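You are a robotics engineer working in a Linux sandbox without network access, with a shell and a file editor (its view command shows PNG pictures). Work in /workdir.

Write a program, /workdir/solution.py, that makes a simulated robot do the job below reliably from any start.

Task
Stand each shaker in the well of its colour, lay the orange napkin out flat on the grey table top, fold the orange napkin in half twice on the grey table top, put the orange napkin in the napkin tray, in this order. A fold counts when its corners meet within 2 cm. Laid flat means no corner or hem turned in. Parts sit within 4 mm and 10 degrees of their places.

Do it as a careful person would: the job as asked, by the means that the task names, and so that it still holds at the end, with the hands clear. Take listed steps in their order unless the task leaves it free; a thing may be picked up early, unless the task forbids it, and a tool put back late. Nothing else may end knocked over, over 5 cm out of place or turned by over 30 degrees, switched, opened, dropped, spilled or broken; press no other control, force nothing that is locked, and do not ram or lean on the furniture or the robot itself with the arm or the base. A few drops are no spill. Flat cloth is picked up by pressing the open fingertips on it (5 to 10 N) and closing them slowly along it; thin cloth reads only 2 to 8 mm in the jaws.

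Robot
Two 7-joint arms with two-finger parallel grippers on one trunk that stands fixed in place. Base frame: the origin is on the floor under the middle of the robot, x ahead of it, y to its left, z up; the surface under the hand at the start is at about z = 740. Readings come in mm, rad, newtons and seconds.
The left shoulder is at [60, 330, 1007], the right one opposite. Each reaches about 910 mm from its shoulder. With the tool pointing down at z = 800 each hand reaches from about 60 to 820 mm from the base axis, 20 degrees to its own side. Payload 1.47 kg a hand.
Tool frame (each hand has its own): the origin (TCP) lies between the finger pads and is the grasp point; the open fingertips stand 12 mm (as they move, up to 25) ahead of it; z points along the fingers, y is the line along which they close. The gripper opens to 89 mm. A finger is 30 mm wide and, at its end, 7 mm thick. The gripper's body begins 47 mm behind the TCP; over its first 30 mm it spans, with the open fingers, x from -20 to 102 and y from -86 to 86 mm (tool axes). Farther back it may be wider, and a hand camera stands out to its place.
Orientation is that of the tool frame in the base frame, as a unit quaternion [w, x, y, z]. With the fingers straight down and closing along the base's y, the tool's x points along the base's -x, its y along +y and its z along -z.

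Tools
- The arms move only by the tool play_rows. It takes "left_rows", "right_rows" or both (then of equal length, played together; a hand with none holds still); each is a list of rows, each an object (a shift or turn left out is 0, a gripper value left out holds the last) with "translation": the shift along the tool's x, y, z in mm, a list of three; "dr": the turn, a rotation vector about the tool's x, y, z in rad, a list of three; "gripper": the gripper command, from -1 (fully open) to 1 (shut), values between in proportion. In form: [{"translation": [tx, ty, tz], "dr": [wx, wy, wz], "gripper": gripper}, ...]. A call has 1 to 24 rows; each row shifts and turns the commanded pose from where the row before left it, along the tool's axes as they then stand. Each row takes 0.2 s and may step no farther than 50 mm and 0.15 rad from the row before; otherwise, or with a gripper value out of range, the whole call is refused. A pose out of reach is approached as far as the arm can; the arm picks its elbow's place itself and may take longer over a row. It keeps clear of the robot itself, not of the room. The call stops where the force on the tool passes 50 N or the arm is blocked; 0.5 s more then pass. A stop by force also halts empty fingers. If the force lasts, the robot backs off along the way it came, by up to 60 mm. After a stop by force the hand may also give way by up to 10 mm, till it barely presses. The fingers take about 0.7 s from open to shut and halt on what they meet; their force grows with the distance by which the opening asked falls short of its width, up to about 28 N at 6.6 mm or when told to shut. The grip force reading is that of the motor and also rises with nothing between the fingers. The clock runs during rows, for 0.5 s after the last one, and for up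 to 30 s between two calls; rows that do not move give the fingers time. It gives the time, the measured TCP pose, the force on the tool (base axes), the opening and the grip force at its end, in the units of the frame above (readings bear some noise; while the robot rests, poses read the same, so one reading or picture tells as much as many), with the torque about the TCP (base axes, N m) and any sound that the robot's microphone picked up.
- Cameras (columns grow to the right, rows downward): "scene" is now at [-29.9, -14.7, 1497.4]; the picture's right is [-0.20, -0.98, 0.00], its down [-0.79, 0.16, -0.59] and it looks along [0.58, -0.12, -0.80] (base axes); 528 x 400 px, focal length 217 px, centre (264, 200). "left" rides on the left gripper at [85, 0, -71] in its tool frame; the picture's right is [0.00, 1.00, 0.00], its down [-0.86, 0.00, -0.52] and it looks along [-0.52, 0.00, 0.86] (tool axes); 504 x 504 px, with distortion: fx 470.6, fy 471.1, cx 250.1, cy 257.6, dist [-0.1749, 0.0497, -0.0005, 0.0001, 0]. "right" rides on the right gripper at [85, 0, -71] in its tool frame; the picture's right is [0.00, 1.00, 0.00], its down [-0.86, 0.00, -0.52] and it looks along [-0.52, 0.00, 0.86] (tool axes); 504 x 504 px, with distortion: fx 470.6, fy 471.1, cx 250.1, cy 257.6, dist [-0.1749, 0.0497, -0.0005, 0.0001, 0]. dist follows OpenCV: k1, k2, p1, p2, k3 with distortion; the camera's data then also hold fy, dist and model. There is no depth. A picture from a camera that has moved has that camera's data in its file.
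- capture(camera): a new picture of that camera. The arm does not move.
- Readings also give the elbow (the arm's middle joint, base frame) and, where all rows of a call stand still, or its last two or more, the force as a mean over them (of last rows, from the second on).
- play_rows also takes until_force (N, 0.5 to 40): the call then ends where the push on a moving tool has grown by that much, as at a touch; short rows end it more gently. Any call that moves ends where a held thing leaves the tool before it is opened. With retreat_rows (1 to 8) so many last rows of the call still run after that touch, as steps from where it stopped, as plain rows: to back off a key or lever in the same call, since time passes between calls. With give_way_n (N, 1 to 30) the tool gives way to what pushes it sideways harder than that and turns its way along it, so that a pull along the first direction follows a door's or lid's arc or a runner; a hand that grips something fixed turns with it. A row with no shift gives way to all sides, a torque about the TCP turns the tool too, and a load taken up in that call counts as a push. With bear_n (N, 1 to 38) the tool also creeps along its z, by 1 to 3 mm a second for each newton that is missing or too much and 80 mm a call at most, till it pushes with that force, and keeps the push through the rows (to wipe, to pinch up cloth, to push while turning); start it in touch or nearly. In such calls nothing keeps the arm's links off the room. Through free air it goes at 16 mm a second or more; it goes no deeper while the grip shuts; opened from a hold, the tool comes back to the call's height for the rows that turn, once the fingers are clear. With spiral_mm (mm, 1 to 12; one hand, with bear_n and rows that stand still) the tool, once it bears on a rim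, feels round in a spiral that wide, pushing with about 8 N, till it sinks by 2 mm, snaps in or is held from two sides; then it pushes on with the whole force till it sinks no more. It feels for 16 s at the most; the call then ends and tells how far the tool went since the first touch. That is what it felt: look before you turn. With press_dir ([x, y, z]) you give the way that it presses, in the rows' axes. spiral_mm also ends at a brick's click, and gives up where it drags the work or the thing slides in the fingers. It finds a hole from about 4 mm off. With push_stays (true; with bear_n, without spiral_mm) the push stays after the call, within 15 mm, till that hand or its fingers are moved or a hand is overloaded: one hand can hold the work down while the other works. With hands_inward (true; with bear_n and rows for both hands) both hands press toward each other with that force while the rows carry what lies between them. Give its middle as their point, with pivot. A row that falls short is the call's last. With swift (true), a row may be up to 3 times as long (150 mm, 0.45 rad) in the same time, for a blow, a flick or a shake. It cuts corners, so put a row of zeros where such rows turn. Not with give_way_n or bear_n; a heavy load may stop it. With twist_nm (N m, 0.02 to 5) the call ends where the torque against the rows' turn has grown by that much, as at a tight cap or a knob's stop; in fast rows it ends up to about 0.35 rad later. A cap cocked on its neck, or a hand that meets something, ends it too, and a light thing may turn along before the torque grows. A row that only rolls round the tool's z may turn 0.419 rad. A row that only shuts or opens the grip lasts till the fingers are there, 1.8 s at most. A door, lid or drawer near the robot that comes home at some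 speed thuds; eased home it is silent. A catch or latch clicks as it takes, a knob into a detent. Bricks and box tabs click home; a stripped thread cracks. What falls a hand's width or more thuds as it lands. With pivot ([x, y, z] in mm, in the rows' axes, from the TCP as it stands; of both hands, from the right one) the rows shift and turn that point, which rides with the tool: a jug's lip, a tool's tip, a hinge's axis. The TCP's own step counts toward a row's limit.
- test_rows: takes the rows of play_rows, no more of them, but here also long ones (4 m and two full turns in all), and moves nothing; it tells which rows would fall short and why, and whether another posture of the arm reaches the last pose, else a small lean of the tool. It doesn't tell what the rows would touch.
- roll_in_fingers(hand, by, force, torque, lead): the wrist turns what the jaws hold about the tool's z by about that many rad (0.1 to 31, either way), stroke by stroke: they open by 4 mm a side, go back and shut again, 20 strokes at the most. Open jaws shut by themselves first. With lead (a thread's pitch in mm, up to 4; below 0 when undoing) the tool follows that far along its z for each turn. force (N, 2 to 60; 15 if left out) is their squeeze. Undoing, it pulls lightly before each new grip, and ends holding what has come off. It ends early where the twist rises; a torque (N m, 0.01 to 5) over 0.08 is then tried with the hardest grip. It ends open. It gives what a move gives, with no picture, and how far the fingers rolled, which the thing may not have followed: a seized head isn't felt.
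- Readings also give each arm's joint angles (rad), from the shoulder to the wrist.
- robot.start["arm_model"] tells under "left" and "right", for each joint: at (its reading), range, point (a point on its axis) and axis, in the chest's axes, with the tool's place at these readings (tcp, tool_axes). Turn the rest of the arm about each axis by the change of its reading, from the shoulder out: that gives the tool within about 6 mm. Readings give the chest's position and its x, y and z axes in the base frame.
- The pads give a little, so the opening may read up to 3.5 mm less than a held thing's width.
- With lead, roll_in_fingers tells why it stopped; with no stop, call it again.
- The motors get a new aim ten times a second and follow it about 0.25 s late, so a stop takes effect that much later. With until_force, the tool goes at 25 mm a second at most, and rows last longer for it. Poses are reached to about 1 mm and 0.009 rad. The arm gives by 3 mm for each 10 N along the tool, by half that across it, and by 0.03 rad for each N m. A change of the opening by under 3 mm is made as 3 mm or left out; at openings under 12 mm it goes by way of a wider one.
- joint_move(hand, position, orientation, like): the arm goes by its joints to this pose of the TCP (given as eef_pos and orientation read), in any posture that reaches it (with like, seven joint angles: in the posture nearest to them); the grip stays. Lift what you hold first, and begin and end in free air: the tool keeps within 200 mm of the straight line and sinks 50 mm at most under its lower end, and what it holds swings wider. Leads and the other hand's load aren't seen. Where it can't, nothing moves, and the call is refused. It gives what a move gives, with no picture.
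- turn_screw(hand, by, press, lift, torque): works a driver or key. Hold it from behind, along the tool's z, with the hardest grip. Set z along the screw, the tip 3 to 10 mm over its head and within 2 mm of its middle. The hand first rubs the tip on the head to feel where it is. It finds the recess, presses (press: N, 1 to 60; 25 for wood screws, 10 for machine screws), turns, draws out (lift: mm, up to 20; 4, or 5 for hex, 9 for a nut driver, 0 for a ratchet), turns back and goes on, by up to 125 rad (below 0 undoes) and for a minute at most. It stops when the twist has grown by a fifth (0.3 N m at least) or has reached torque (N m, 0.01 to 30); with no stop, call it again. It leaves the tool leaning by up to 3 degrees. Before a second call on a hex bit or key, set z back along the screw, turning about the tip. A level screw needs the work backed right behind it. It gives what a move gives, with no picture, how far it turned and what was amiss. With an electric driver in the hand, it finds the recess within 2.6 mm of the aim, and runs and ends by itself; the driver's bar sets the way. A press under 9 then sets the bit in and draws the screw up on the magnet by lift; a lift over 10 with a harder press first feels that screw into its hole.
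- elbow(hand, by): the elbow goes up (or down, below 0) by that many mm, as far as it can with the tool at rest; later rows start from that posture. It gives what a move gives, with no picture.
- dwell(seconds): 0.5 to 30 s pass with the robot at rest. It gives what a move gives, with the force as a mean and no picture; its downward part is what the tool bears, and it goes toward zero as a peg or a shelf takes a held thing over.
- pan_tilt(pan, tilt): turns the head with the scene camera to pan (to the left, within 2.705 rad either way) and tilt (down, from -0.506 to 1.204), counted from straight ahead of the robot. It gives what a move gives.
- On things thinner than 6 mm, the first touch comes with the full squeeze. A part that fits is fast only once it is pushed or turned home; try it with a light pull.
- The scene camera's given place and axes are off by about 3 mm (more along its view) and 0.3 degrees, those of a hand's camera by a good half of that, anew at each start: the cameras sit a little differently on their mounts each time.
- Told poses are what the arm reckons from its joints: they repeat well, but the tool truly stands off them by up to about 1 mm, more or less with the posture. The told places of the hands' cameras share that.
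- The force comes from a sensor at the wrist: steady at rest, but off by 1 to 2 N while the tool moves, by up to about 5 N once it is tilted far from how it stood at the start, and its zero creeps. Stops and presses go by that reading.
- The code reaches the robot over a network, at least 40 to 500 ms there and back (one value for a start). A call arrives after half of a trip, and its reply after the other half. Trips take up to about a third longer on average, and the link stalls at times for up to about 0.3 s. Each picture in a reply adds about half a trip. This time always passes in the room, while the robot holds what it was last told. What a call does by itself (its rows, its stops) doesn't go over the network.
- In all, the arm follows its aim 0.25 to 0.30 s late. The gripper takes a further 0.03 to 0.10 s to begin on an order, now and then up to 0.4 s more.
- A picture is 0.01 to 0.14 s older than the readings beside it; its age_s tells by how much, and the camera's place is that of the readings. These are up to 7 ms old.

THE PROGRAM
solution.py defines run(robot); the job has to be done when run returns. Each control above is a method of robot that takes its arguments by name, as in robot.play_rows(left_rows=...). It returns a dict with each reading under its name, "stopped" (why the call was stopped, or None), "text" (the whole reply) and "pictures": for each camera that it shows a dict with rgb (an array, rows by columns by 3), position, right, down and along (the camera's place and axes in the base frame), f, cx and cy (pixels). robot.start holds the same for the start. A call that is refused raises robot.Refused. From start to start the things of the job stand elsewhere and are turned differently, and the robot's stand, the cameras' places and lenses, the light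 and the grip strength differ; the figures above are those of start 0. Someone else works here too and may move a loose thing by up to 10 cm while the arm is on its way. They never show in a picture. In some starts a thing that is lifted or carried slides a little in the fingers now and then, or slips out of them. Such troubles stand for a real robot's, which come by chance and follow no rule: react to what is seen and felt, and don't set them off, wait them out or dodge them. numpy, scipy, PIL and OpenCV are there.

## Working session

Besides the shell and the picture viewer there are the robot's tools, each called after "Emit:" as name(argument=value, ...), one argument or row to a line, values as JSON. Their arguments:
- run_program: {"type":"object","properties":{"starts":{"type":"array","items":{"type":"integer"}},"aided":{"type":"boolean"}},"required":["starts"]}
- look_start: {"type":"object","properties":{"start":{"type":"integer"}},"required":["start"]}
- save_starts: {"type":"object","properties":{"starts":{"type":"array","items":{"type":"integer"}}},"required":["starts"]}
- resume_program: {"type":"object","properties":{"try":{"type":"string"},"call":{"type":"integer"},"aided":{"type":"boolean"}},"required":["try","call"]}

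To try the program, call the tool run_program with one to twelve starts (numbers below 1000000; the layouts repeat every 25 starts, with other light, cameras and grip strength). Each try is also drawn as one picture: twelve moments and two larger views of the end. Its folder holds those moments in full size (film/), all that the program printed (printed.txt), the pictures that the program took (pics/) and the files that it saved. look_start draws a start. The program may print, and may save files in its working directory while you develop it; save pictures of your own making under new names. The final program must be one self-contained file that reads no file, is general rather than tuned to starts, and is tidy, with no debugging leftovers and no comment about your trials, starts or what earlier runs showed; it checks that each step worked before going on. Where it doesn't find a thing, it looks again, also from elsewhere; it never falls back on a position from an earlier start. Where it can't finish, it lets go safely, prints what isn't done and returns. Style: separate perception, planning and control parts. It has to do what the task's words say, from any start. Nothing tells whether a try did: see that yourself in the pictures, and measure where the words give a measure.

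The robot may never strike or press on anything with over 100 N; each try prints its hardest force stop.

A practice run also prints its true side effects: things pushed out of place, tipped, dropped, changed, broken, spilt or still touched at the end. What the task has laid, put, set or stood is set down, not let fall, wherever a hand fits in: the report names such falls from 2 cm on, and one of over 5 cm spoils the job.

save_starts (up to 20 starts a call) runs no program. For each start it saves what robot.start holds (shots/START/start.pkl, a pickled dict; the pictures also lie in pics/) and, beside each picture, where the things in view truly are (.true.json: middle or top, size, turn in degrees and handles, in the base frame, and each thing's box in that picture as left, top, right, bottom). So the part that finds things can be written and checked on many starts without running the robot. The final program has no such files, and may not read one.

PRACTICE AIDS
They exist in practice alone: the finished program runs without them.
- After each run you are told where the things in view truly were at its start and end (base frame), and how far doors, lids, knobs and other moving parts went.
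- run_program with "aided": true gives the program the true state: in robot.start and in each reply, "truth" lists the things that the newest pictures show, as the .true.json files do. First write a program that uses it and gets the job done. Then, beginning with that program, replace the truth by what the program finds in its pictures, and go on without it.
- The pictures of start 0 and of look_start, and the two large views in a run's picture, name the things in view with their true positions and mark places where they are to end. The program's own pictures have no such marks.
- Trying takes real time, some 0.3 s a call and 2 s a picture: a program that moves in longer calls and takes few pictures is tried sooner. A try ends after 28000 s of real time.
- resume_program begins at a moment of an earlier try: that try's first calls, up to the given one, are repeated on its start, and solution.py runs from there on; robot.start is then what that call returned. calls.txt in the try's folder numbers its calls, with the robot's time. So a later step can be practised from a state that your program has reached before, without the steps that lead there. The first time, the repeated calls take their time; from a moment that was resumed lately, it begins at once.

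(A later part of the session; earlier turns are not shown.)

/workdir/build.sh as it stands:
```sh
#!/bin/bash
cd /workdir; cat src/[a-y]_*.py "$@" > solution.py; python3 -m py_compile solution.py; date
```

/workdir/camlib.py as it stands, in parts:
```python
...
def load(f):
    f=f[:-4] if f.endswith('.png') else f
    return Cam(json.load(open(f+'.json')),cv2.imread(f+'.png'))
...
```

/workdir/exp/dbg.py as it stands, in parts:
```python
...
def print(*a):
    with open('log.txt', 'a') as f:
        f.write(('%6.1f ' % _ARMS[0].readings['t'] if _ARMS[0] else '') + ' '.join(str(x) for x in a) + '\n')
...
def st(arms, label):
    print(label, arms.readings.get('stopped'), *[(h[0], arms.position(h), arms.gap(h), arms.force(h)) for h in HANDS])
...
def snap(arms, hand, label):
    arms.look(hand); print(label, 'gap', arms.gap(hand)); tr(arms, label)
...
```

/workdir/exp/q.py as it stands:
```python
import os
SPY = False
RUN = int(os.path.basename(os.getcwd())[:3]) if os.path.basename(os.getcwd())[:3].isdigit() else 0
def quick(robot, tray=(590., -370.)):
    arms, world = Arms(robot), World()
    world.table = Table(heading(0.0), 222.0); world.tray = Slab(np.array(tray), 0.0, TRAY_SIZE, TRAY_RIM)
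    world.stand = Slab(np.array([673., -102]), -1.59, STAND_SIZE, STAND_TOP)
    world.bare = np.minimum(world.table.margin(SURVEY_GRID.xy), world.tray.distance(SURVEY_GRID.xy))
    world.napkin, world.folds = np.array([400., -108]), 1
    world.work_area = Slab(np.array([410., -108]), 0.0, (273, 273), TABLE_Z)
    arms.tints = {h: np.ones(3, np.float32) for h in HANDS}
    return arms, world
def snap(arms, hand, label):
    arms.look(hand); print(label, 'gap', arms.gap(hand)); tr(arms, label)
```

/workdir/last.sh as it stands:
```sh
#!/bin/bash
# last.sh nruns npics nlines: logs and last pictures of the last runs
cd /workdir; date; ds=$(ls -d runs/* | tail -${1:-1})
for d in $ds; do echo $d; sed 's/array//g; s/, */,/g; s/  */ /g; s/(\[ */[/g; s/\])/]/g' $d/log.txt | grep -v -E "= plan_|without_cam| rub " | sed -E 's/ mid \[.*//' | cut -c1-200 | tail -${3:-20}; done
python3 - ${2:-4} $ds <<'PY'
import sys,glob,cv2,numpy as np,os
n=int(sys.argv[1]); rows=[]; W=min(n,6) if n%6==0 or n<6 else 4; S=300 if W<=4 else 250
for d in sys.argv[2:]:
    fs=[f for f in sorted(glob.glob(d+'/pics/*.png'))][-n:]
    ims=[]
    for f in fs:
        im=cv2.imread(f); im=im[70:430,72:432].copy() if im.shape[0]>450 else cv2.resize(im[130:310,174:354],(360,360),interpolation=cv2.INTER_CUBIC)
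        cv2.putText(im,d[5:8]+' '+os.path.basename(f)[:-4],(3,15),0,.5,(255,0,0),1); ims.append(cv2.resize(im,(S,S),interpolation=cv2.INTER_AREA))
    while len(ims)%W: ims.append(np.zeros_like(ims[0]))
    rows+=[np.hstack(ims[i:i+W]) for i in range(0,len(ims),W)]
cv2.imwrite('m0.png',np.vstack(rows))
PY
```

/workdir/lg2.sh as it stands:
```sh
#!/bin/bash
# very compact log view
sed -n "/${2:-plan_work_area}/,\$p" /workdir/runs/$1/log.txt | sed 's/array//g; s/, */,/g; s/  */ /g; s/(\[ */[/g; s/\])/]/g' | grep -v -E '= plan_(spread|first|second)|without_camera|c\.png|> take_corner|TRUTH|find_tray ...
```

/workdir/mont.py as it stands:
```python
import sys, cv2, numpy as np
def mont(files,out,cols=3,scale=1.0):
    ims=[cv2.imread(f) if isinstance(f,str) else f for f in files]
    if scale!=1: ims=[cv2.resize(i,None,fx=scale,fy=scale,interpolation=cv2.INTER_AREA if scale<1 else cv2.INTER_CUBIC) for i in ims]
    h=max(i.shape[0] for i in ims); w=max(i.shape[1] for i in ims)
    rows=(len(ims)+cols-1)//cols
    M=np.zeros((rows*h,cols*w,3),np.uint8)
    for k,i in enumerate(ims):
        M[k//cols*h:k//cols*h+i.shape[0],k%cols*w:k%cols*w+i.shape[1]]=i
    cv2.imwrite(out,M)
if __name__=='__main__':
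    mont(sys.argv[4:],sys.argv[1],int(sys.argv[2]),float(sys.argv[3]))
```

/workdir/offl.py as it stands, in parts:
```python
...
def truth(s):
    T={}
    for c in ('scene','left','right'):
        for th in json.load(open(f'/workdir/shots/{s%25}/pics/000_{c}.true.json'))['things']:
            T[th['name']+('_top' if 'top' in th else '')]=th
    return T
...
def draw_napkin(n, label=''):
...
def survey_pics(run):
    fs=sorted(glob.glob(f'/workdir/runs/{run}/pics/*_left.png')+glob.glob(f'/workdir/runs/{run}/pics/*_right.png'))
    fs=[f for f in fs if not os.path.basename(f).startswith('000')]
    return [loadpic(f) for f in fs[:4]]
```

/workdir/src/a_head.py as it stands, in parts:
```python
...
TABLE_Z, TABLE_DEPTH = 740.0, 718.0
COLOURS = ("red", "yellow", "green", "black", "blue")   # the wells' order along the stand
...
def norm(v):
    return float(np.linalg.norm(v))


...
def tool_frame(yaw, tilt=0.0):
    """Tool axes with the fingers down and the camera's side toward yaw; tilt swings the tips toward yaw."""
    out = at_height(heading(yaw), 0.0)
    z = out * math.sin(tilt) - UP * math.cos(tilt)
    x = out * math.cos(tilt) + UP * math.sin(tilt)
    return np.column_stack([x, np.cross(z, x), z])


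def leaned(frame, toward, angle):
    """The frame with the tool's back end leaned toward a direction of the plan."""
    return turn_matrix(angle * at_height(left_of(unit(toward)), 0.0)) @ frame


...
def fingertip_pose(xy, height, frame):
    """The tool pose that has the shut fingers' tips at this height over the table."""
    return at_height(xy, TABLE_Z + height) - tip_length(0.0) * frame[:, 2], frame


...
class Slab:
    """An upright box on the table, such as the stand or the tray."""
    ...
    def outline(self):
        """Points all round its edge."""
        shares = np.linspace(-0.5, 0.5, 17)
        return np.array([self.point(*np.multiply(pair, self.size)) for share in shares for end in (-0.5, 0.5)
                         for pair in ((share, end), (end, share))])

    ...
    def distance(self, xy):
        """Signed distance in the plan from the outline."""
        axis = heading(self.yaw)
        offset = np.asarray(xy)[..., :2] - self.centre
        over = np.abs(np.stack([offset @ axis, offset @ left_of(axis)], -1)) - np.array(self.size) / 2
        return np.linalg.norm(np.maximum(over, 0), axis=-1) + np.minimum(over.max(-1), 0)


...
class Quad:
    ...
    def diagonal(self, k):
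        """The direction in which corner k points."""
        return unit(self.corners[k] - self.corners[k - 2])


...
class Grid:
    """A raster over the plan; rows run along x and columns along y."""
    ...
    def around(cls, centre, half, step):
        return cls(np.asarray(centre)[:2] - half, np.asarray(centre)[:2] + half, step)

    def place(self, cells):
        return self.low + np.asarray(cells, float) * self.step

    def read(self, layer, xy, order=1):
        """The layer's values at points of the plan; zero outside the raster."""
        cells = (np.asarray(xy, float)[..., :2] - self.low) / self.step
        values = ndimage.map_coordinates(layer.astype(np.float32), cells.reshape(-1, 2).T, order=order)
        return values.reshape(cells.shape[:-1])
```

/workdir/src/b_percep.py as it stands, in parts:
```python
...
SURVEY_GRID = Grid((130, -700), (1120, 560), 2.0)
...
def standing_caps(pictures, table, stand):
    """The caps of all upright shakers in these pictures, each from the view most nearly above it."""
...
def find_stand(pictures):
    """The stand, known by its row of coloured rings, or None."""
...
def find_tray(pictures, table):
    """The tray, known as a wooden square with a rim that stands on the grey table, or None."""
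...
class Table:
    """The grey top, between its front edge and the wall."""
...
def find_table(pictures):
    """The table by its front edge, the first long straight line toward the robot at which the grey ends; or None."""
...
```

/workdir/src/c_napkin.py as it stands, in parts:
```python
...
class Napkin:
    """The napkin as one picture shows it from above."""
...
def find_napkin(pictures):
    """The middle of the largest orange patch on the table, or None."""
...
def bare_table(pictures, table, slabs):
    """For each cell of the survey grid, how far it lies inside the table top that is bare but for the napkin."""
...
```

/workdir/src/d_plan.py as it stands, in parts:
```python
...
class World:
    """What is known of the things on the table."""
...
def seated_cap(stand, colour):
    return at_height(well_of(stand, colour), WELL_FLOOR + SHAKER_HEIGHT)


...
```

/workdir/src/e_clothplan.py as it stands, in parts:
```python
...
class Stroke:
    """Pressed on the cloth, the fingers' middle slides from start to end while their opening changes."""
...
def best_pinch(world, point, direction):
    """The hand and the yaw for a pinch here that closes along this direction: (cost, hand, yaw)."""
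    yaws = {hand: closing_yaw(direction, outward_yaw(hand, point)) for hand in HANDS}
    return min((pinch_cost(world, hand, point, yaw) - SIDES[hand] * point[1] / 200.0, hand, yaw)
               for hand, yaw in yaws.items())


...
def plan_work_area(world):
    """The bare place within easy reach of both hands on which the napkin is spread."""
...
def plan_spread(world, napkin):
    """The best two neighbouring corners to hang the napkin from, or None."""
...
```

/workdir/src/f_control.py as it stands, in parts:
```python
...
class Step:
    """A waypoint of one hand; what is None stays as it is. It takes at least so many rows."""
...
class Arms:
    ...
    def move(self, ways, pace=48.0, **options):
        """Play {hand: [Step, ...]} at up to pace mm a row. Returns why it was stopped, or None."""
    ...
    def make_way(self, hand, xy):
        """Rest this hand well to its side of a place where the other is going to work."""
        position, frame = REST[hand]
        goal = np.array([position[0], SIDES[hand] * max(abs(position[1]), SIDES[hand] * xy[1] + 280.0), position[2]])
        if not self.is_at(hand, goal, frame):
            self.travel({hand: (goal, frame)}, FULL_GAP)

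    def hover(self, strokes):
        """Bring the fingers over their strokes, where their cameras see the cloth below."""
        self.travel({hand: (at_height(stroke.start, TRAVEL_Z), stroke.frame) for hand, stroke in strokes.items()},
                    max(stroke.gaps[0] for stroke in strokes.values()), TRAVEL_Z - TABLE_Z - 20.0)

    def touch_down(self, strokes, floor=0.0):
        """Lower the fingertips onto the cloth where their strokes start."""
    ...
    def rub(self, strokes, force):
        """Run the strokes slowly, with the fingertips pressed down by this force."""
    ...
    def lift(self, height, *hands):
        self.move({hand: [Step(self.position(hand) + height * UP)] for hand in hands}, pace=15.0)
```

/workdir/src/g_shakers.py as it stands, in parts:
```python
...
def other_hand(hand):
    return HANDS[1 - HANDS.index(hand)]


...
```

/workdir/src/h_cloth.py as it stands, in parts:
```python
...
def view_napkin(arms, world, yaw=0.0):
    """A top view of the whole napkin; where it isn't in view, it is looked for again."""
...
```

View /workdir/m0.png

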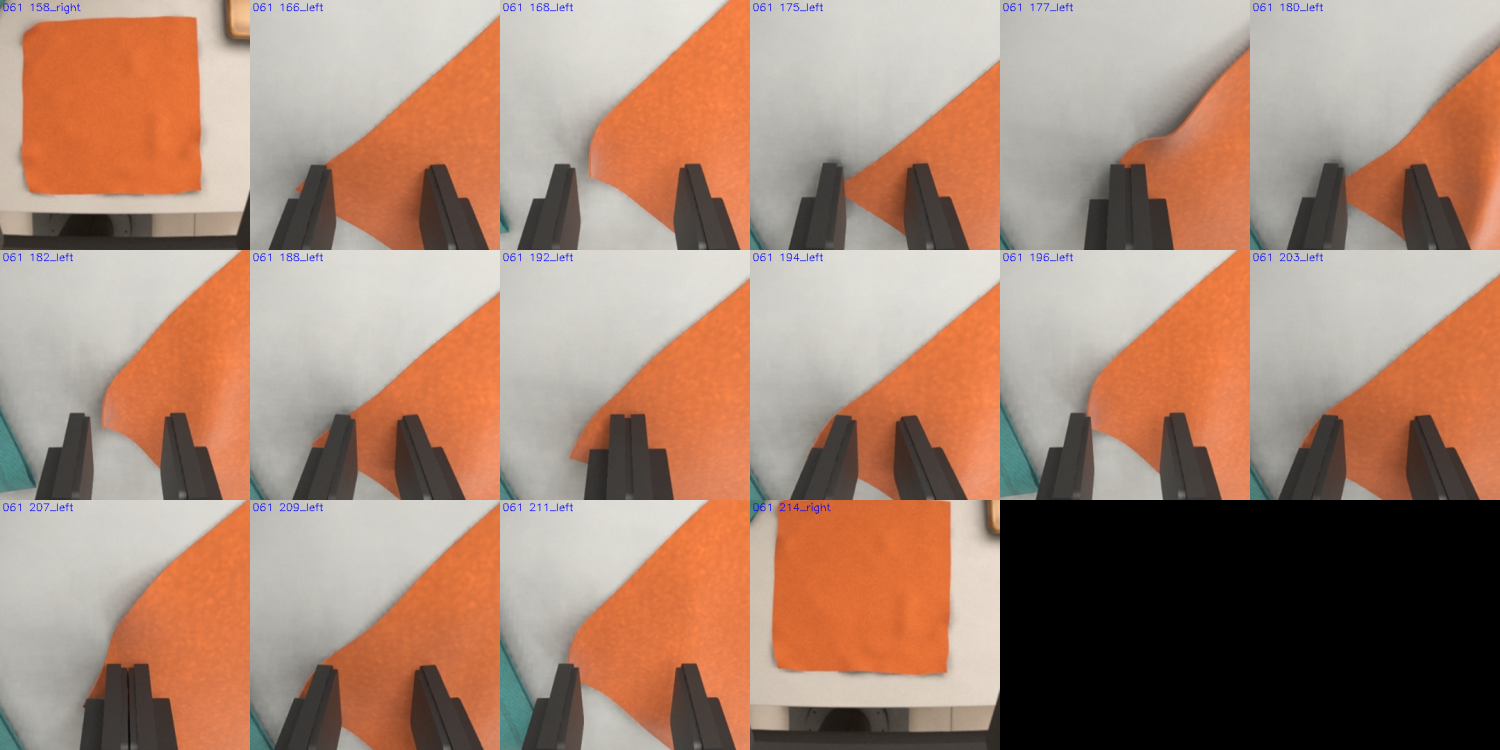

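```bash
cd /workdir && cat > exp/e64.py <<'EOF'
def truth_corner(arms, near):
    for t in arms.readings.get('truth') or []:
        if t['name'] == 'orange napkin':
            c = np.array(t['own_corners'], float)
            return c[np.argmin(np.linalg.norm(c[:, :2] - near, axis=1))]
def run(robot):
    arms, world = quick(robot)
    world.folds = 0
    napkin = view_napkin(arms, world)
    k = int(np.argmax(napkin.quad.corners @ [1, 1]))
    corner, outward = napkin.quad.corners[k], napkin.quad.diagonal(k)
    cost, hand, yaw = best_pinch(world, corner - 25 * outward, outward)
    arms.make_way(other_hand(hand), corner)
    frame = tool_frame(yaw)
    def P(depth, h, lean=0.0): return fingertip_pose(corner - depth * outward, h, leaned(frame, outward, lean))
    s = {hand: Stroke(corner - 20 * outward, corner - 20 * outward, yaw, (40, 0))}
    arms.hover(s)
    arms.move({hand: [Step(*P(20, 30)), Step(*P(20, 4), rows=3), Step(gap=10.0, rows=2), Step(gap=0.0), Step()]})
    snap(arms, hand, 'gripped')
    arc = [(28, 28), (55, 50), (90, 52), (120, 30), (128, 4)]
    arms.move({hand: [Step(*P(*a)) for a in arc] + [Step(rows=4)]}, pace=14.0)
    snap(arms, hand, 'turned'); st(arms, 'turned')
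    arms.move({hand: [Step(*P(*a)) for a in arc[-2::-1][:3]] + [Step(*P(25, 36, 0.3)), Step(*P(2, 24, 0.6))]}, pace=14.0)
    snap(arms, hand, 'back')
    arms.move({hand: [Step(gap=16.0), Step(*P(-25, 30, 0.6)), Step(*P(-25, 70, 0.3))]}, pace=14.0)
    snap(arms, hand, 'released')
    napkin = view_napkin(arms, world)
    k = int(np.argmax(napkin.quad.corners @ [1, 1]))
    corner, outward = napkin.quad.corners[k], napkin.quad.diagonal(k)
    inner = corner - 46 * outward
    def S(g0, g1, lean): return {hand: Stroke(inner + g0 / 2 * outward, inner + g1 / 2 * outward, yaw, (g0, g1), -lean * outward)}
    arms.hover(S(13, 50, 0.02))
    arms.touch_down(S(13, 50, 0.02))
    arms.rub(S(13, 50, 0.02), 8.0)
    arms.lift(30.0, hand)
    snap(arms, hand, 'stroked')
    view_napkin(arms, world)
EOF
./build.sh exp/dbg.py exp/q.py exp/e64.py
```

```text
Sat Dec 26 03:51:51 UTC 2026
```

Emit:
resume_program(
  try="057_start13",
  call=126,
  aided=true,
)

```text
start 13: the program ran to its end; ended at 256 s after 24 calls; force stops 0; side effects: none; picture: runs/062_start13/film.png
truly, at the start (base frame, mm): cruet stand middle [666.0, -106.0, 751.0], turned -89.0 degrees; paprika shaker middle [597.0, -65.0, 772.0], turned 80.0 degrees; garlic shaker middle [850.0, -23.0, 772.0], turned -172.0 degrees; parsley shaker middle [552.0, -5.0, 772.0], turned -111.0 degrees; pepper shaker middle [538.0, -84.0, 772.0], turned 167.0 degrees; sea salt shaker middle [530.0, -156.0, 772.0], turned -71.0 degrees; orange napkin middle [321.0, -336.0, 754.0], its own corners [[287.0, -253.0, 741.0], [248.0, -407.0, 743.0], [388.0, -432.0, 741.0], [374.0, -232.0, 741.0]], 41% lying open; grey table top top [580.0, 175.0, 740.0], turned 90.0 degrees; napkin tray top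 [590.0, -370.0, 745.0], turned -90.0 degrees; teal t-shirt middle [491.0, 310.0, 742.0], its own corners (two of the hem, then the upper outer ends) [[259.0, 144.0, 742.0], [259.0, 477.0, 742.0], [606.0, 563.0, 743.0], [606.0, 58.0, 743.0]], the middle of its top edge [694.0, 310.0, 742.0], 100% lying open; napkin tray middle [590.0, -370.0, 752.0], turned -90.0 degrees
truly, at the end (base frame, mm): cruet stand middle [666.0, -106.0, 751.0], turned -89.0 degrees; orange napkin middle [406.0, -73.0, 741.0], its own corners [[272.0, 53.0, 741.0], [274.0, -208.0, 750.0], [543.0, -210.0, 741.0], [540.0, 65.0, 746.0]], 99% lying open; grey table top top [580.0, 175.0, 740.0], turned 90.0 degrees; napkin tray top [590.0, -370.0, 745.0], turned -90.0 degrees; teal t-shirt middle [491.0, 310.0, 742.0], its own corners (two of the hem, then the upper outer ends) [[259.0, 144.0, 742.0], [259.0, 477.0, 742.0], [606.0, 563.0, 743.0], [606.0, 58.0, 743.0]], the middle of its top edge [694.0, 310.0, 742.0], 100% lying open
```

```bash
cd /workdir && ./last.sh 1 8 50
```

```text
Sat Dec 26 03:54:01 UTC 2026
runs/062_start13
 214.5 n0214.png area 0.982 len [273.6 269.7 265.4 273.5] gaps [ 5.5 3.1 13.5 10. ] rag 9.5 rum 0
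 214.5 TRUTH [[252,33,741],[259,-231,750],[526,-225,741],[499,30,763]] 0.98 763.0 sides [264,267,257,248] diag 376 355
 224.2 gripped gap 1.6
 224.2 TRUTH gripped [[252,33,741],[258,-229,750],[526,-226,741],[503,32,764]] 0.98 764.0 sides [262,268,260,252] diag 377 358
 228.5 turned gap 1.6
 228.5 TRUTH turned [[252,33,741],[258,-229,750],[526,-226,741],[429,-47,764]] 0.9 764.0 sides [262,268,205,196] diag 377 250
 228.5 turned None ('l',[428. ,-46.4,769.6],1.6,[-0.1,0.4,0.1]) ('r',[364.9,-399.5,1125.3],88.9,[0.2,0.7,0.1])
 232.2 back gap 1.6
 232.2 TRUTH back [[264,45,741],[271,-214,750],[540,-212,741],[524,52,780]] 0.98 780.0 sides [259,269,267,263] diag 377 368
 235.4 released gap 15.6
 235.4 TRUTH released [[264,45,741],[271,-214,750],[540,-212,741],[533,62,746]] 0.98 750.0 sides [259,269,274,270] diag 377 381
 239.4 n0239.png area 0.992 len [271.5 273.9 270.6 269.5] gaps [3.7 2.5 1.7 9.3] rag 7.3 rum 0
 239.4 TRUTH [[264,45,741],[271,-214,750],[540,-212,741],[533,62,746]] 0.98 750.0 sides [259,269,274,270] diag 377 381
 252.2 stroked gap 49.5
 252.2 TRUTH stroked [[272,53,741],[274,-208,750],[543,-210,741],[540,65,746]] 0.99 750.0 sides [261,269,275,268] diag 378 381
 255.7 n0255.png area 0.991 len [273.3 272.2 266.4 272.9] gaps [ 4. 3.3 1.5 10.2] rag 7.9 rum 0
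 255.7 TRUTH [[272,53,741],[274,-208,750],[543,-210,741],[540,65,746]] 0.99 750.0 sides [261,269,275,268] diag 378 381
```

View /workdir/m0.png

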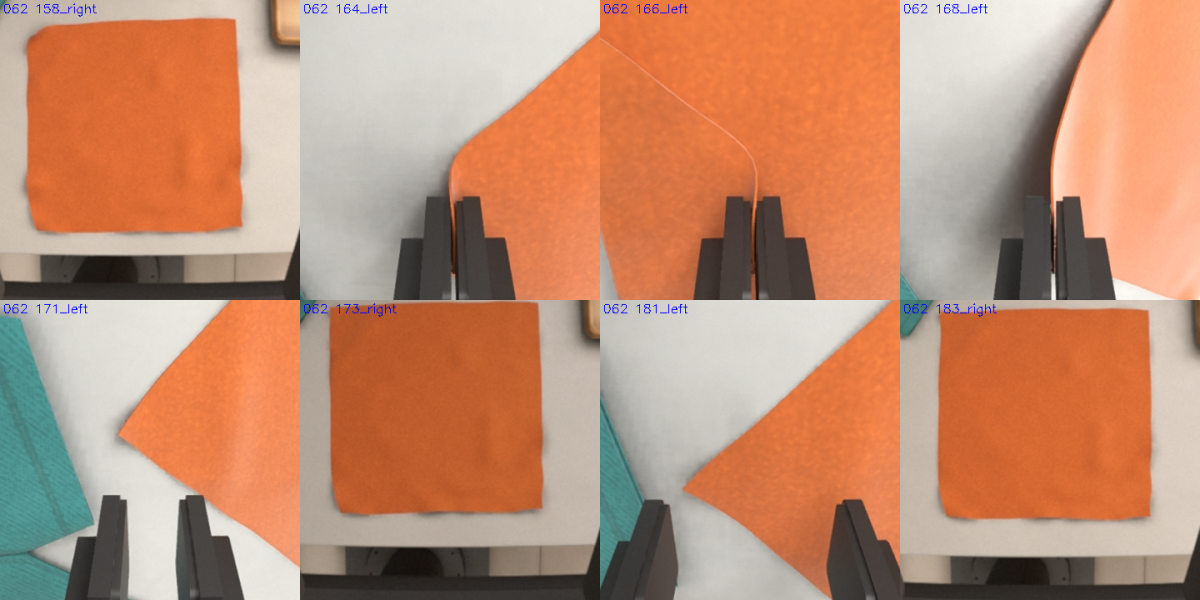

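```bash
cd /workdir && python3 mont.py m0.png 8 0.55 $(ls runs/057_start12/n*[0-9].png | head -16) $(ls runs/057_start22/n*[0-9].png | head -16); for s in 12 22; do ./lg2.sh 057_start$s | grep -v " rub " | sed -E 's/ len .*//' | tr '\n' ';' | sed 's/  */ /g' | cut -c1-1800; echo; done
```

```text
 147.6 = plan_work_area Slab(centre=[426.,-212.],yaw=0.0,size=(273.0,273.0),top=740.0); 155.1 n0155.png area 0.375; 155.1 > draw_out call 95 []; 180.3 > let_go call 104 []; 189.1 n0189.png area 0.433; 189.1 > draw_out call 111 []; 211.0 > let_go call 120 []; 219.8 n0219.png area 0.362; 219.8 > draw_out call 127 []; 243.3 > let_go call 136 []; 254.7 n0254.png area 0.366; 254.7 > hang_and_lay call 143 []; 298.1 = pull_taut 204.85; 318.8 n0318.png area 0.795; 318.8 > draw_out call 171 []; 341.1 > let_go call 180 []; 349.8 n0349.png area 0.345; 349.8 > hang_and_lay call 187 []; 391.5 = pull_taut 235.975; 411.8 n0411.png area 0.364; 411.8 > draw_out call 216 []; 433.7 > let_go call 225 []; 442.4 n0442.png area 0.283; 442.4 > hang_and_lay call 232 []; 475.6 STOPPED stopped in row 11 (left hand): the held thing left the tool; the commanded pose is now the measured one; 475.6 Trying again: the napkin has slipped from the left hand; 475.6 > let_go call 247 []; 500.7 n0500.png area 0.613; 500.7 > draw_out call 258 []; 524.5 > let_go call 267 []; 535.6 n0535.png area 0.555; 535.6 > draw_out call 274 []; 558.7 > let_go call 283 []; 567.4 n0567.png area 0.635; 567.4 > draw_out call 290 []; 592.1 > let_go call 299 []; 600.9 n0600.png area 0.563; 600.9 > draw_out call 306 []; 625.4 > let_go call 315 []; 634.3 n0634.png area 0.340; 634.3 > draw_out call 322 []; 658.2 > let_go call 331 []; 666.9 n0666.png area 0.327; 666.9 > hang_and_lay call 338 []; 704.3 = pull_taut 173.225; 723.9 n0723.png area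 0.929; 723.9 > draw_out call 363 []; 748.0 > let_go call 372 []; 756.7 n0756.png area 0.445; 756.7 > draw_out call 379 []; 780.8 > let_go call 388 []; 786.9 TROUBLE Traceback (most recent call last):; File "solution.py",line 2202,in run; do_napkin(arms,world); ~~~~~~~~~^^^^^^^^^^^^^; File "sol

 152.2 = plan_work_area Slab(centre=[434.,-148.],yaw=0.0,size=(273.0,273.0),top=740.0); 159.9 n0159.png area 0.345; 159.9 > draw_out call 106 []; 184.5 > let_go call 115 []; 194.1 n0194.png area 0.364; 194.1 > hang_and_lay call 122 []; 242.1 = pull_taut 244.28634375987878; 263.5 n0263.png area 0.646; 263.5 > hang_and_lay call 153 []; 304.7 = pull_taut 235.15; 326.4 n0326.png area 0.660; 326.4 > draw_out call 182 []; 349.7 > let_go call 191 []; 358.8 n0358.png area 0.483; 358.8 > hang_and_lay call 198 []; 392.8 = pull_taut 172.17499999999998; 411.0 n0411.png area 0.698; 411.0 > hang_and_lay call 223 []; 451.3 = pull_taut 190.125; 469.7 n0469.png area 0.725; 469.7 > hang_and_lay call 249 []; 504.8 = pull_taut 214.325; 525.7 n0525.png area 0.989; 525.7 > smooth_corner call 276 []; 536.9 > smooth_corner call 282 []; 540.6 Trying again: the napkin has been moved; 540.6 > let_go call 284 []; 546.0 n0546.png area 0.992; 546.0 > smooth_corner call 288 []; 556.9 > smooth_corner call 294 []; 560.7 Trying again: the napkin has been moved; 560.7 > let_go call 296 []; 565.8 n0565.png area 0.994; 565.8 > smooth_corner call 300 []; 579.6 n0579.png area 0.959; 579.6 > hang_and_lay call 308 []; 616.9 = pull_taut 225.6; 636.8 n0636.png area 0.985; 636.8 > smooth_corner call 336 []; 647.7 > smooth_corner call 342 []; 651.3 Trying again: the napkin has been moved; 651.3 > let_go call 344 []; 672.1 n0672.png area 0.989; 672.1 > smooth_corner call 355 []; 684.0 > smooth_corner call 361 []; 698.6 > smooth_corner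 call 368 []; 706.0 Trying again: the napkin has been moved; 706.0 > let_go call 371 []; 712.3 n0712.png area 0.990; 712.3 > smooth_corner call 375 []; 726.0 n0726.png area 0.996; 726.0 > draw_out call 383 []; 749.3 > let_go call 392 []; 757.6 n0757.png area 0.386; 757.6 > hang_and_lay
```

View /workdir/m0.png

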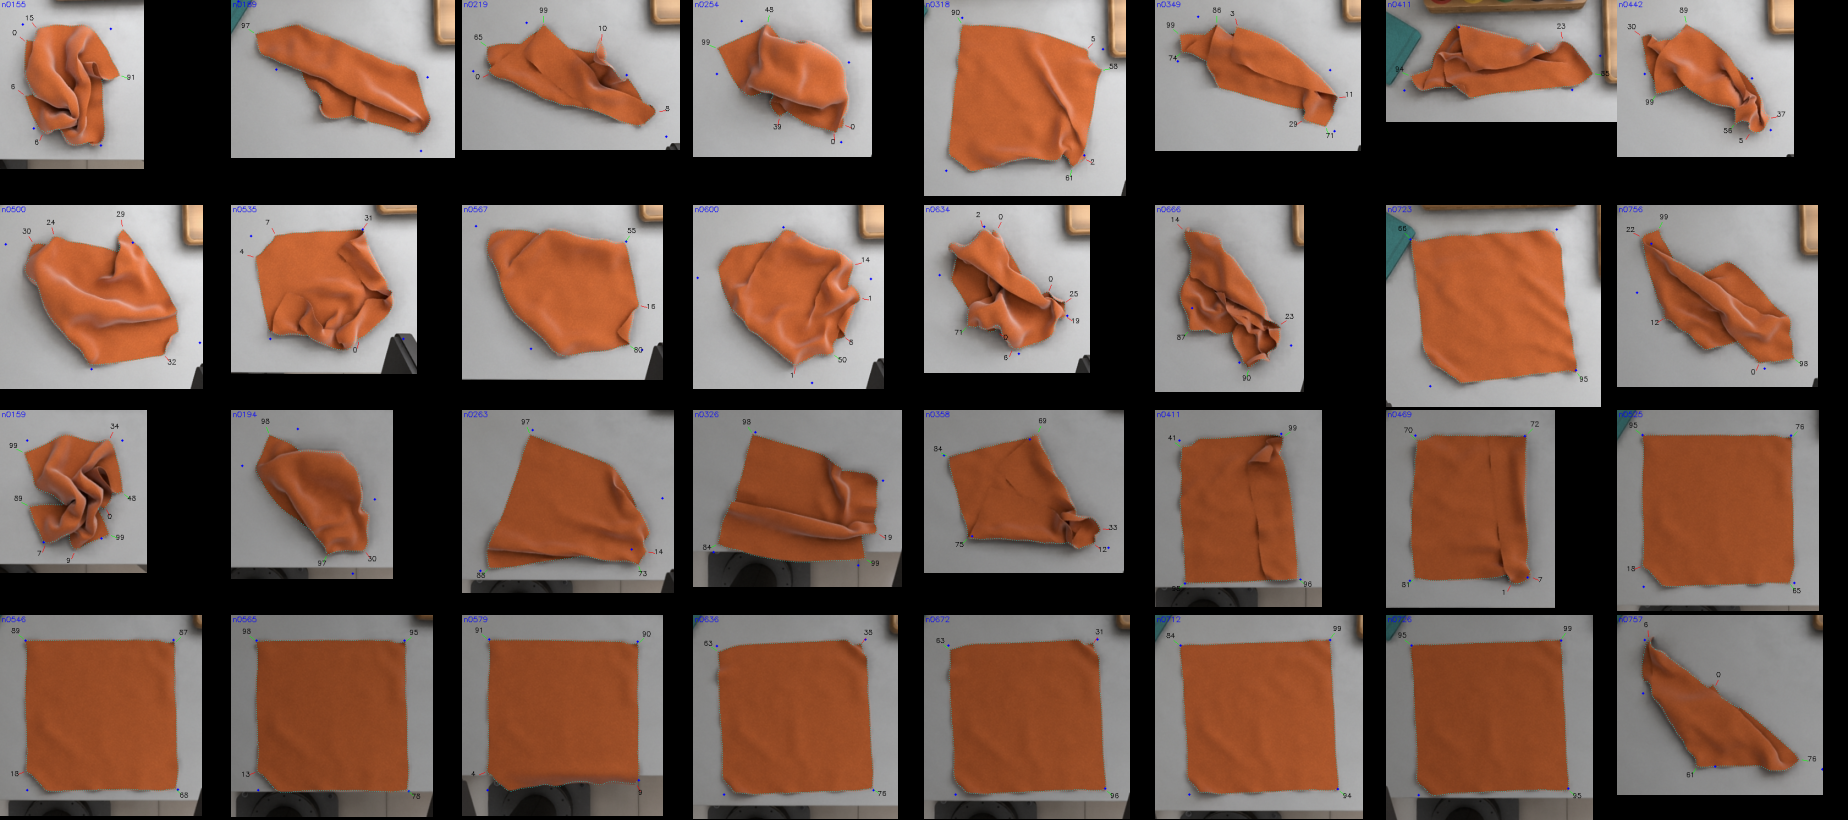

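```bash
cd /workdir && grep -E "n0(155|159|525|636|712|726)\.png" -A1 runs/057_start22/log.txt runs/057_start12/log.txt -h | cut -c1-260; sed -n '/ 469.7 > hang/,/n0525/p' runs/057_start22/log.txt | grep -E "rub|c.png" | cut -c1-220; python3 - <<'EOF'
import cv2,glob,numpy as np,re
ims=[cv2.imread(f) for f in ['runs/057_start12/n0155.png','runs/057_start22/n0159.png']]
ims=[cv2.resize(i,(500,int(500*i.shape[0]/i.shape[1])),interpolation=cv2.INTER_CUBIC)[:500] for i in ims]
ims=[np.pad(i,((0,500-i.shape[0]),(0,0),(0,0))) for i in ims]
calls=open('runs/057_start22/calls.txt').read().split('\n')
print([c for c in calls if re.search(r'capture',c)][-32:-12])
fs=sorted(glob.glob('runs/057_start22/pics/*.png'))
print([f[-13:-4] for f in fs[-32:-12]])
cv2.imwrite('m0.png',np.hstack(ims))
EOF
```

```text
 159.9    n0159.png area 0.345  len [181.7 172.4 187.8 104.9] gaps [ 0.7 19.3 19.4  1.6] rag 46.8 rum 8366 mid [ 403.4 -387. ] [([323, -451], 0.99), ([399, -476], 0.48), ([496, -452], 0.35), ([472, -297], 0.99), ([373, -306], 0.89)]
 159.9    TRUTH  [[376, -305, 748], [326, -451, 745], [402, -476, 741], [475, -295, 741]] 0.36 802.0 sides [154, 80, 195, 100] diag 173 216
--
 525.7    n0525.png area 0.989  len [267.7 270.4 276.3 274. ] gaps [ 8.4  3.4  1.6 26.2] rag 18.1 rum 0 mid [ 443.6 -138.1] [([311, -268], 0.66), ([575, -272], 0.76), ([579, 0], 0.96)]
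 525.7    TRUTH  [[312, -268, 742], [333, -31, 741], [580, 1, 746], [577, -268, 751]] 0.99 752.0 sides [238, 249, 269, 265] diag 380 340
--
 636.8    n0636.png area 0.985  len [274.4 269.7 270.8 272.2] gaps [ 5.  12.1 10.9 17.5] rag 12.6 rum 62 mid [ 430.2 -153.1] [([302, -294], 0.76), ([563, -273], 0.39), ([549, -14], 0.63)]
 636.8    TRUTH  [[303, -294, 741], [299, -39, 741], [552, -12, 741], [565, -272, 749]] 0.98 757.0 sides [255, 254, 260, 263] diag 376 354
--
 712.3    n0712.png area 0.990  len [271.4 271.9 271.4 269.7] gaps [ 0.4  1.3  1.1 17. ] rag 12.2 rum 0 mid [ 439.5 -149.1] [([308, -293], 0.94), ([580, -276], 1.0), ([570, -5], 0.85)]
 712.3    TRUTH  [[310, -292, 743], [309, -37, 741], [572, -3, 742], [582, -275, 746]] 0.99 757.0 sides [255, 265, 272, 273] diag 390 362
--
 726.0    n0726.png area 0.996  len [269.7 271.9 272.4 272.3] gaps [ 0.4  1.6  0.7 16.2] rag 11.4 rum 0 mid [ 416.6 -126.9] [([285, -270], 0.95), ([557, -255], 0.99), ([547, 16], 0.95)]
 726.0    TRUTH  [[286, -270, 743], [294, -13, 741], [548, 17, 744], [559, -254, 746]] 1.0 747.0 sides [257, 256, 271, 273] diag 389 358
--
 155.1    n0155.png area 0.375  len [212.8 160.8 189.4 126.3] gaps [ 5.3 26.9 29.   9. ] rag 21.8 rum 6894 mid [ 363.9 -406.6] [([375, -503], 0.92)]
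 155.1    TRUTH  [[337, -328, 741], [250, -456, 763], [376, -502, 741], [440, -331, 741]] 0.39 786.0 sides [156, 136, 183, 103] diag 178 228
 475.9    n0475c.png area 0.125 cut len [102.5  90.4  96.3  96.8] gaps [0.6 1.6 9.3 0.5] rag 8.2 rum 0 mid [534.3 -88.7] [([570, -44], 0.46)]
 482.9    rub ('l', (46.0, 0.0), array([548.9, -76. , 765.7]), 1.9, array([1. , 2.2, 8.3]))
 487.9    n0487c.png area 0.117 cut len [94.1 96.  91.1 90.4] gaps [1.8 0.7 1.5 2.5] rag 3.0 rum 0 mid [366.7 -84.4] [([324, -41], 0.81)]
 495.7    rub ('r', (46.0, 0.0), array([338.7, -51.6, 766.3]), 1.6, array([ 0.7, -1.1, 11. ]))
 519.9    rub ('l', (0.0, 48.0), array([317.6, -25. , 763.9]), 48.0, array([0.6, 0.6, 6.2])) ('r', (0.0, 48.0), array([ 317.6, -274. ,  764.2]), 48.0, array([-0.7,  1.7,  6.1]))
['231 411.1 s capture', '235 418.1 s capture', '243 429.9 s capture', '259 469.8 s capture', '263 476.0 s capture', '271 488.2 s capture', '288 525.8 s capture', '291 528.6 s capture', '298 540.8 s capture', '302 546.0 s capture', '305 548.8 s capture', '312 560.8 s capture', '316 565.9 s capture', '319 568.8 s capture', '325 579.7 s capture', '329 585.4 s capture', '337 597.6 s capture', '355 636.9 s capture', '358 639.6 s capture', '365 651.5 s capture']
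['270_right', '/274_left', '282_right', '300_right', '/304_left', '313_right', '331_right', '334_right', '342_right', '346_right', '349_right', '356_right', '360_right', '363_right', '370_right', '/374_left', '382_right', '402_right', '405_right', '412_right']
```

View /workdir/m0.png

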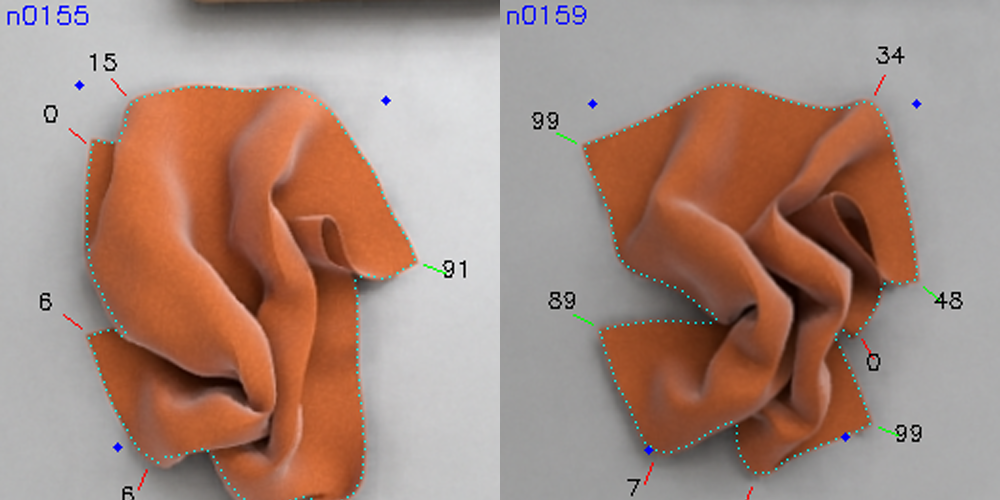

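```bash
cd /workdir && cat offl.py; ls runs | sed 's/.*_//' | sort | uniq -c | sort -k2.6n | awk '{printf "%s:%s ",$2,$1}'; echo; for s in 0 1 2 3 4 5 6 7 8 9 10 11 12 13 14 15 16 18 19 20 21 22 23; do d=$(ls -d runs/*_start$s | head -30 | while read r; do if head -12 $r/calls.txt | grep -q joint_move; then echo $r; fi; done | head -1); echo -n "$d "; done; head -14 runs/057_start22/calls.txt
```

```text
import json, glob, cv2, numpy as np, os, time
for _f in sorted(glob.glob('/workdir/src/[a-y]_*.py')): exec(compile(open(_f).read(), _f, 'exec'))
np.set_printoptions(suppress=True, precision=1, linewidth=250, legacy='1.25')
def loadpic(f,gap=89,tint=None):
    f=f[:-4] if f.endswith('.png') else f
    d=json.load(open(f+'.json')); d['rgb']=cv2.imread(f+'.png')[...,::-1]
    tool=None
    if 'scene' not in f:
        C=np.array([[0,1,0],[-0.856,0,-0.517],[-0.517,0,0.856]]); A=np.array([d['right'],d['down'],d['along']])
        R=A.T@C; tool=(np.array(d['position'])-R@CAMERA_IN_TOOL,R)
    p=Picture(d,tool,gap)
    p.rgb/= (p.table_tint() if tint is None else tint).astype(np.float32)
    return p
def truth(s):
    T={}
    for c in ('scene','left','right'):
        for th in json.load(open(f'/workdir/shots/{s%25}/pics/000_{c}.true.json'))['things']:
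            T[th['name']+('_top' if 'top' in th else '')]=th
    return T
NAMES=dict(zip(COLOURS,['paprika shaker','garlic shaker','parsley shaker','pepper shaker','sea salt shaker']))
def save(f,im):
    im=np.asarray(im)
    if im.dtype!=np.uint8: im=(np.clip(im,0,1)*255).astype(np.uint8)
    if im.ndim==3: im=im[...,::-1]
    cv2.imwrite(f,im[::-1,::-1])
def draw_napkin(n, label=''):
    im=(np.clip(n.colours,0,1)*255).astype(np.uint8)[::-1,::-1,::-1].copy()
    def px(p):
        c=(np.array(p[:2])-n.grid.low)/n.grid.step
        return int(round((n.grid.shape[1]-1-c[1]))),int(round((n.grid.shape[0]-1-c[0])))
    for p in n.outline[::4]: cv2.circle(im,px(p),0,(255,255,0),-1)
    for c in n.corners:
        cv2.line(im,px(c.tip+4*c.outward),px(c.tip+15*c.outward),(0,255,0) if c.quality>.4 else (0,0,255),1)
        cv2.putText(im,'%d'%(c.quality*100),px(c.tip+22*c.outward+[0,8]),0,0.4,(0,0,0),1)
    r0, c0 = np.array(px(n.outline.max(0) + 45))[::-1].clip(0); r1, c1 = np.array(px(n.outline.min(0) - 45))[::-1]
    im = im[r0:r1, c0:c1].copy()
    cv2.putText(im, label, (2, 12), 0, 0.45, (255, 0, 0), 1)
    return im
def survey_pics(run):
    fs=sorted(glob.glob(f'/workdir/runs/{run}/pics/*_left.png')+glob.glob(f'/workdir/runs/{run}/pics/*_right.png'))
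    fs=[f for f in fs if not os.path.basename(f).startswith('000')]
    return [loadpic(f) for f in fs[:4]]
start14:1 start15:1 start16:1 start19:1 start20:1 start21:1 start22:1 start8:1 start12:2 start6:2 start7:2 start1:3 start10:3 start18:3 start23:3 start5:3 start11:4 start3:4 start4:4 start0:6 start9:6 start13:8 start2:43 
runs/005_start0 runs/007_start1 runs/007_start2 runs/007_start3 runs/008_start4 runs/007_start5 runs/024_start6 runs/028_start7 runs/028_start8 runs/007_start9 runs/029_start10 runs/029_start11 runs/007_start12 runs/029_start13 runs/057_start14 runs/056_start15 runs/057_start16 runs/007_start18 runs/056_start19 runs/056_start20 runs/057_start21 runs/057_start22 runs/007_start23 1 3.1 s joint_move
2 7.3 s joint_move
3 7.4 s capture
4 9.9 s play_rows
5 9.9 s capture
6 10.1 s capture
7 13.0 s play_rows
8 13.0 s capture
9 13.2 s capture
10 20.5 s play_rows
11 23.1 s play_rows
12 23.2 s capture
13 24.3 s play_rows
14 25.7 s play_rowshead: cannot open 'runs/004_start9/calls.txt' for reading: No such file or directory
head: cannot open 'runs/003_start23/calls.txt' for reading: No such file or directory
```

```bash
cd /workdir && cat > heaps.py <<'EOF'
from offl import *
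import pickle
RUNS='005_start0 007_start1 007_start2 007_start3 008_start4 007_start5 024_start6 028_start7 028_start8 007_start9 029_start10 029_start11 007_start12 029_start13 057_start14 056_start15 057_start16 007_start18 056_start19 056_start20 057_start21 057_start22 007_start23'.split()
def get(run):
    f='/tmp/heap_%s.pkl'%run
    pics=survey_pics(run)
    if os.path.exists(f): table,stand,tray,nap,bare=pickle.load(open(f,'rb'))
    else:
        table=find_table(pics); stand=find_stand(pics); tray=find_tray(pics,table); nap=find_napkin(pics); bare=bare_table(pics,table,[stand,tray])
        # shakers count as gone
        caps=standing_caps(pics,table,stand)
        taken=bare<0
        for c in caps:
            if stand.distance(c)>0: taken&=~((np.linalg.norm(SURVEY_GRID.xy-c[:2],axis=-1)<60)&(stand.distance(SURVEY_GRID.xy)>2)&(tray.distance(SURVEY_GRID.xy)>2))
        bare=(ndimage.distance_transform_edt(~taken) - ndimage.distance_transform_edt(taken)) * 2.0
        table,stand,tray=table.__dict__,stand.__dict__,tray.__dict__
        pickle.dump((table,stand,tray,nap,bare),open(f,'wb'))
    w=World(); w.table,w.stand,w.tray,w.napkin,w.bare=Table(**table),Slab(**stand),Slab(**tray),nap,bare
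    w.standing={c:seated_cap(w.stand,c) for c in COLOURS}
    w.work_area=plan_work_area(w)
    p=min(pics,key=lambda p:norm(p.place[:2]-nap))
    return w,Napkin(p,Grid.around(nap,290,1.0),TABLE_Z+1.5)
if __name__=='__main__':
    ims=[]
    for run in RUNS:
        w,n=get(run); s=int(run.split('start')[1]); pl=plan_spread(w,n)
        print(s,'area',w.work_area.centre,round(w.work_area.yaw,2),'heap',n.centre,pl and {h:(c.tip.round().tolist(),round(c.quality,2),c.bared) for h,c in pl.corners.items()},pl and pl.lead)
        im=draw_napkin(n,'%d %s'%(s,'ok' if pl else 'NONE'))
        T=truth(s).get('orange napkin')
        if T:
            lo=n.outline.max(0)+45
            for c in T['own_corners']: cv2.circle(im,(int(lo[1]-c[1]),int(lo[0]-c[0])),3,(255,0,0),1)
        o=np.full((310,300,3),200,np.uint8); im=im[:310,:300]; o[:im.shape[0],:im.shape[1]]=im; ims.append(o)
    while len(ims)%6: ims.append(ims[0]*0)
    cv2.imwrite('m0.png',np.vstack([np.hstack(ims[i:i+6]) for i in range(0,len(ims),6)]))
EOF
time python3 heaps.py
```

```text
Traceback (most recent call last):
  File "/workdir/heaps.py", line 26, in <module>
    w,n=get(run); s=int(run.split('start')[1]); pl=plan_spread(w,n)
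        ~~~^^^^^
  File "/workdir/heaps.py", line 20, in get
    w.work_area=plan_work_area(w)
                ~~~~~~~~~~~~~~^^^
  File "/workdir/src/e_clothplan.py", line 126, in plan_work_area
    raise Trouble("there is no room on the table to spread the napkin")
offl.Trouble: there is no room on the table to spread the napkin

real	0m4.897s
user	0m4.463s
sys	0m0.563s
```

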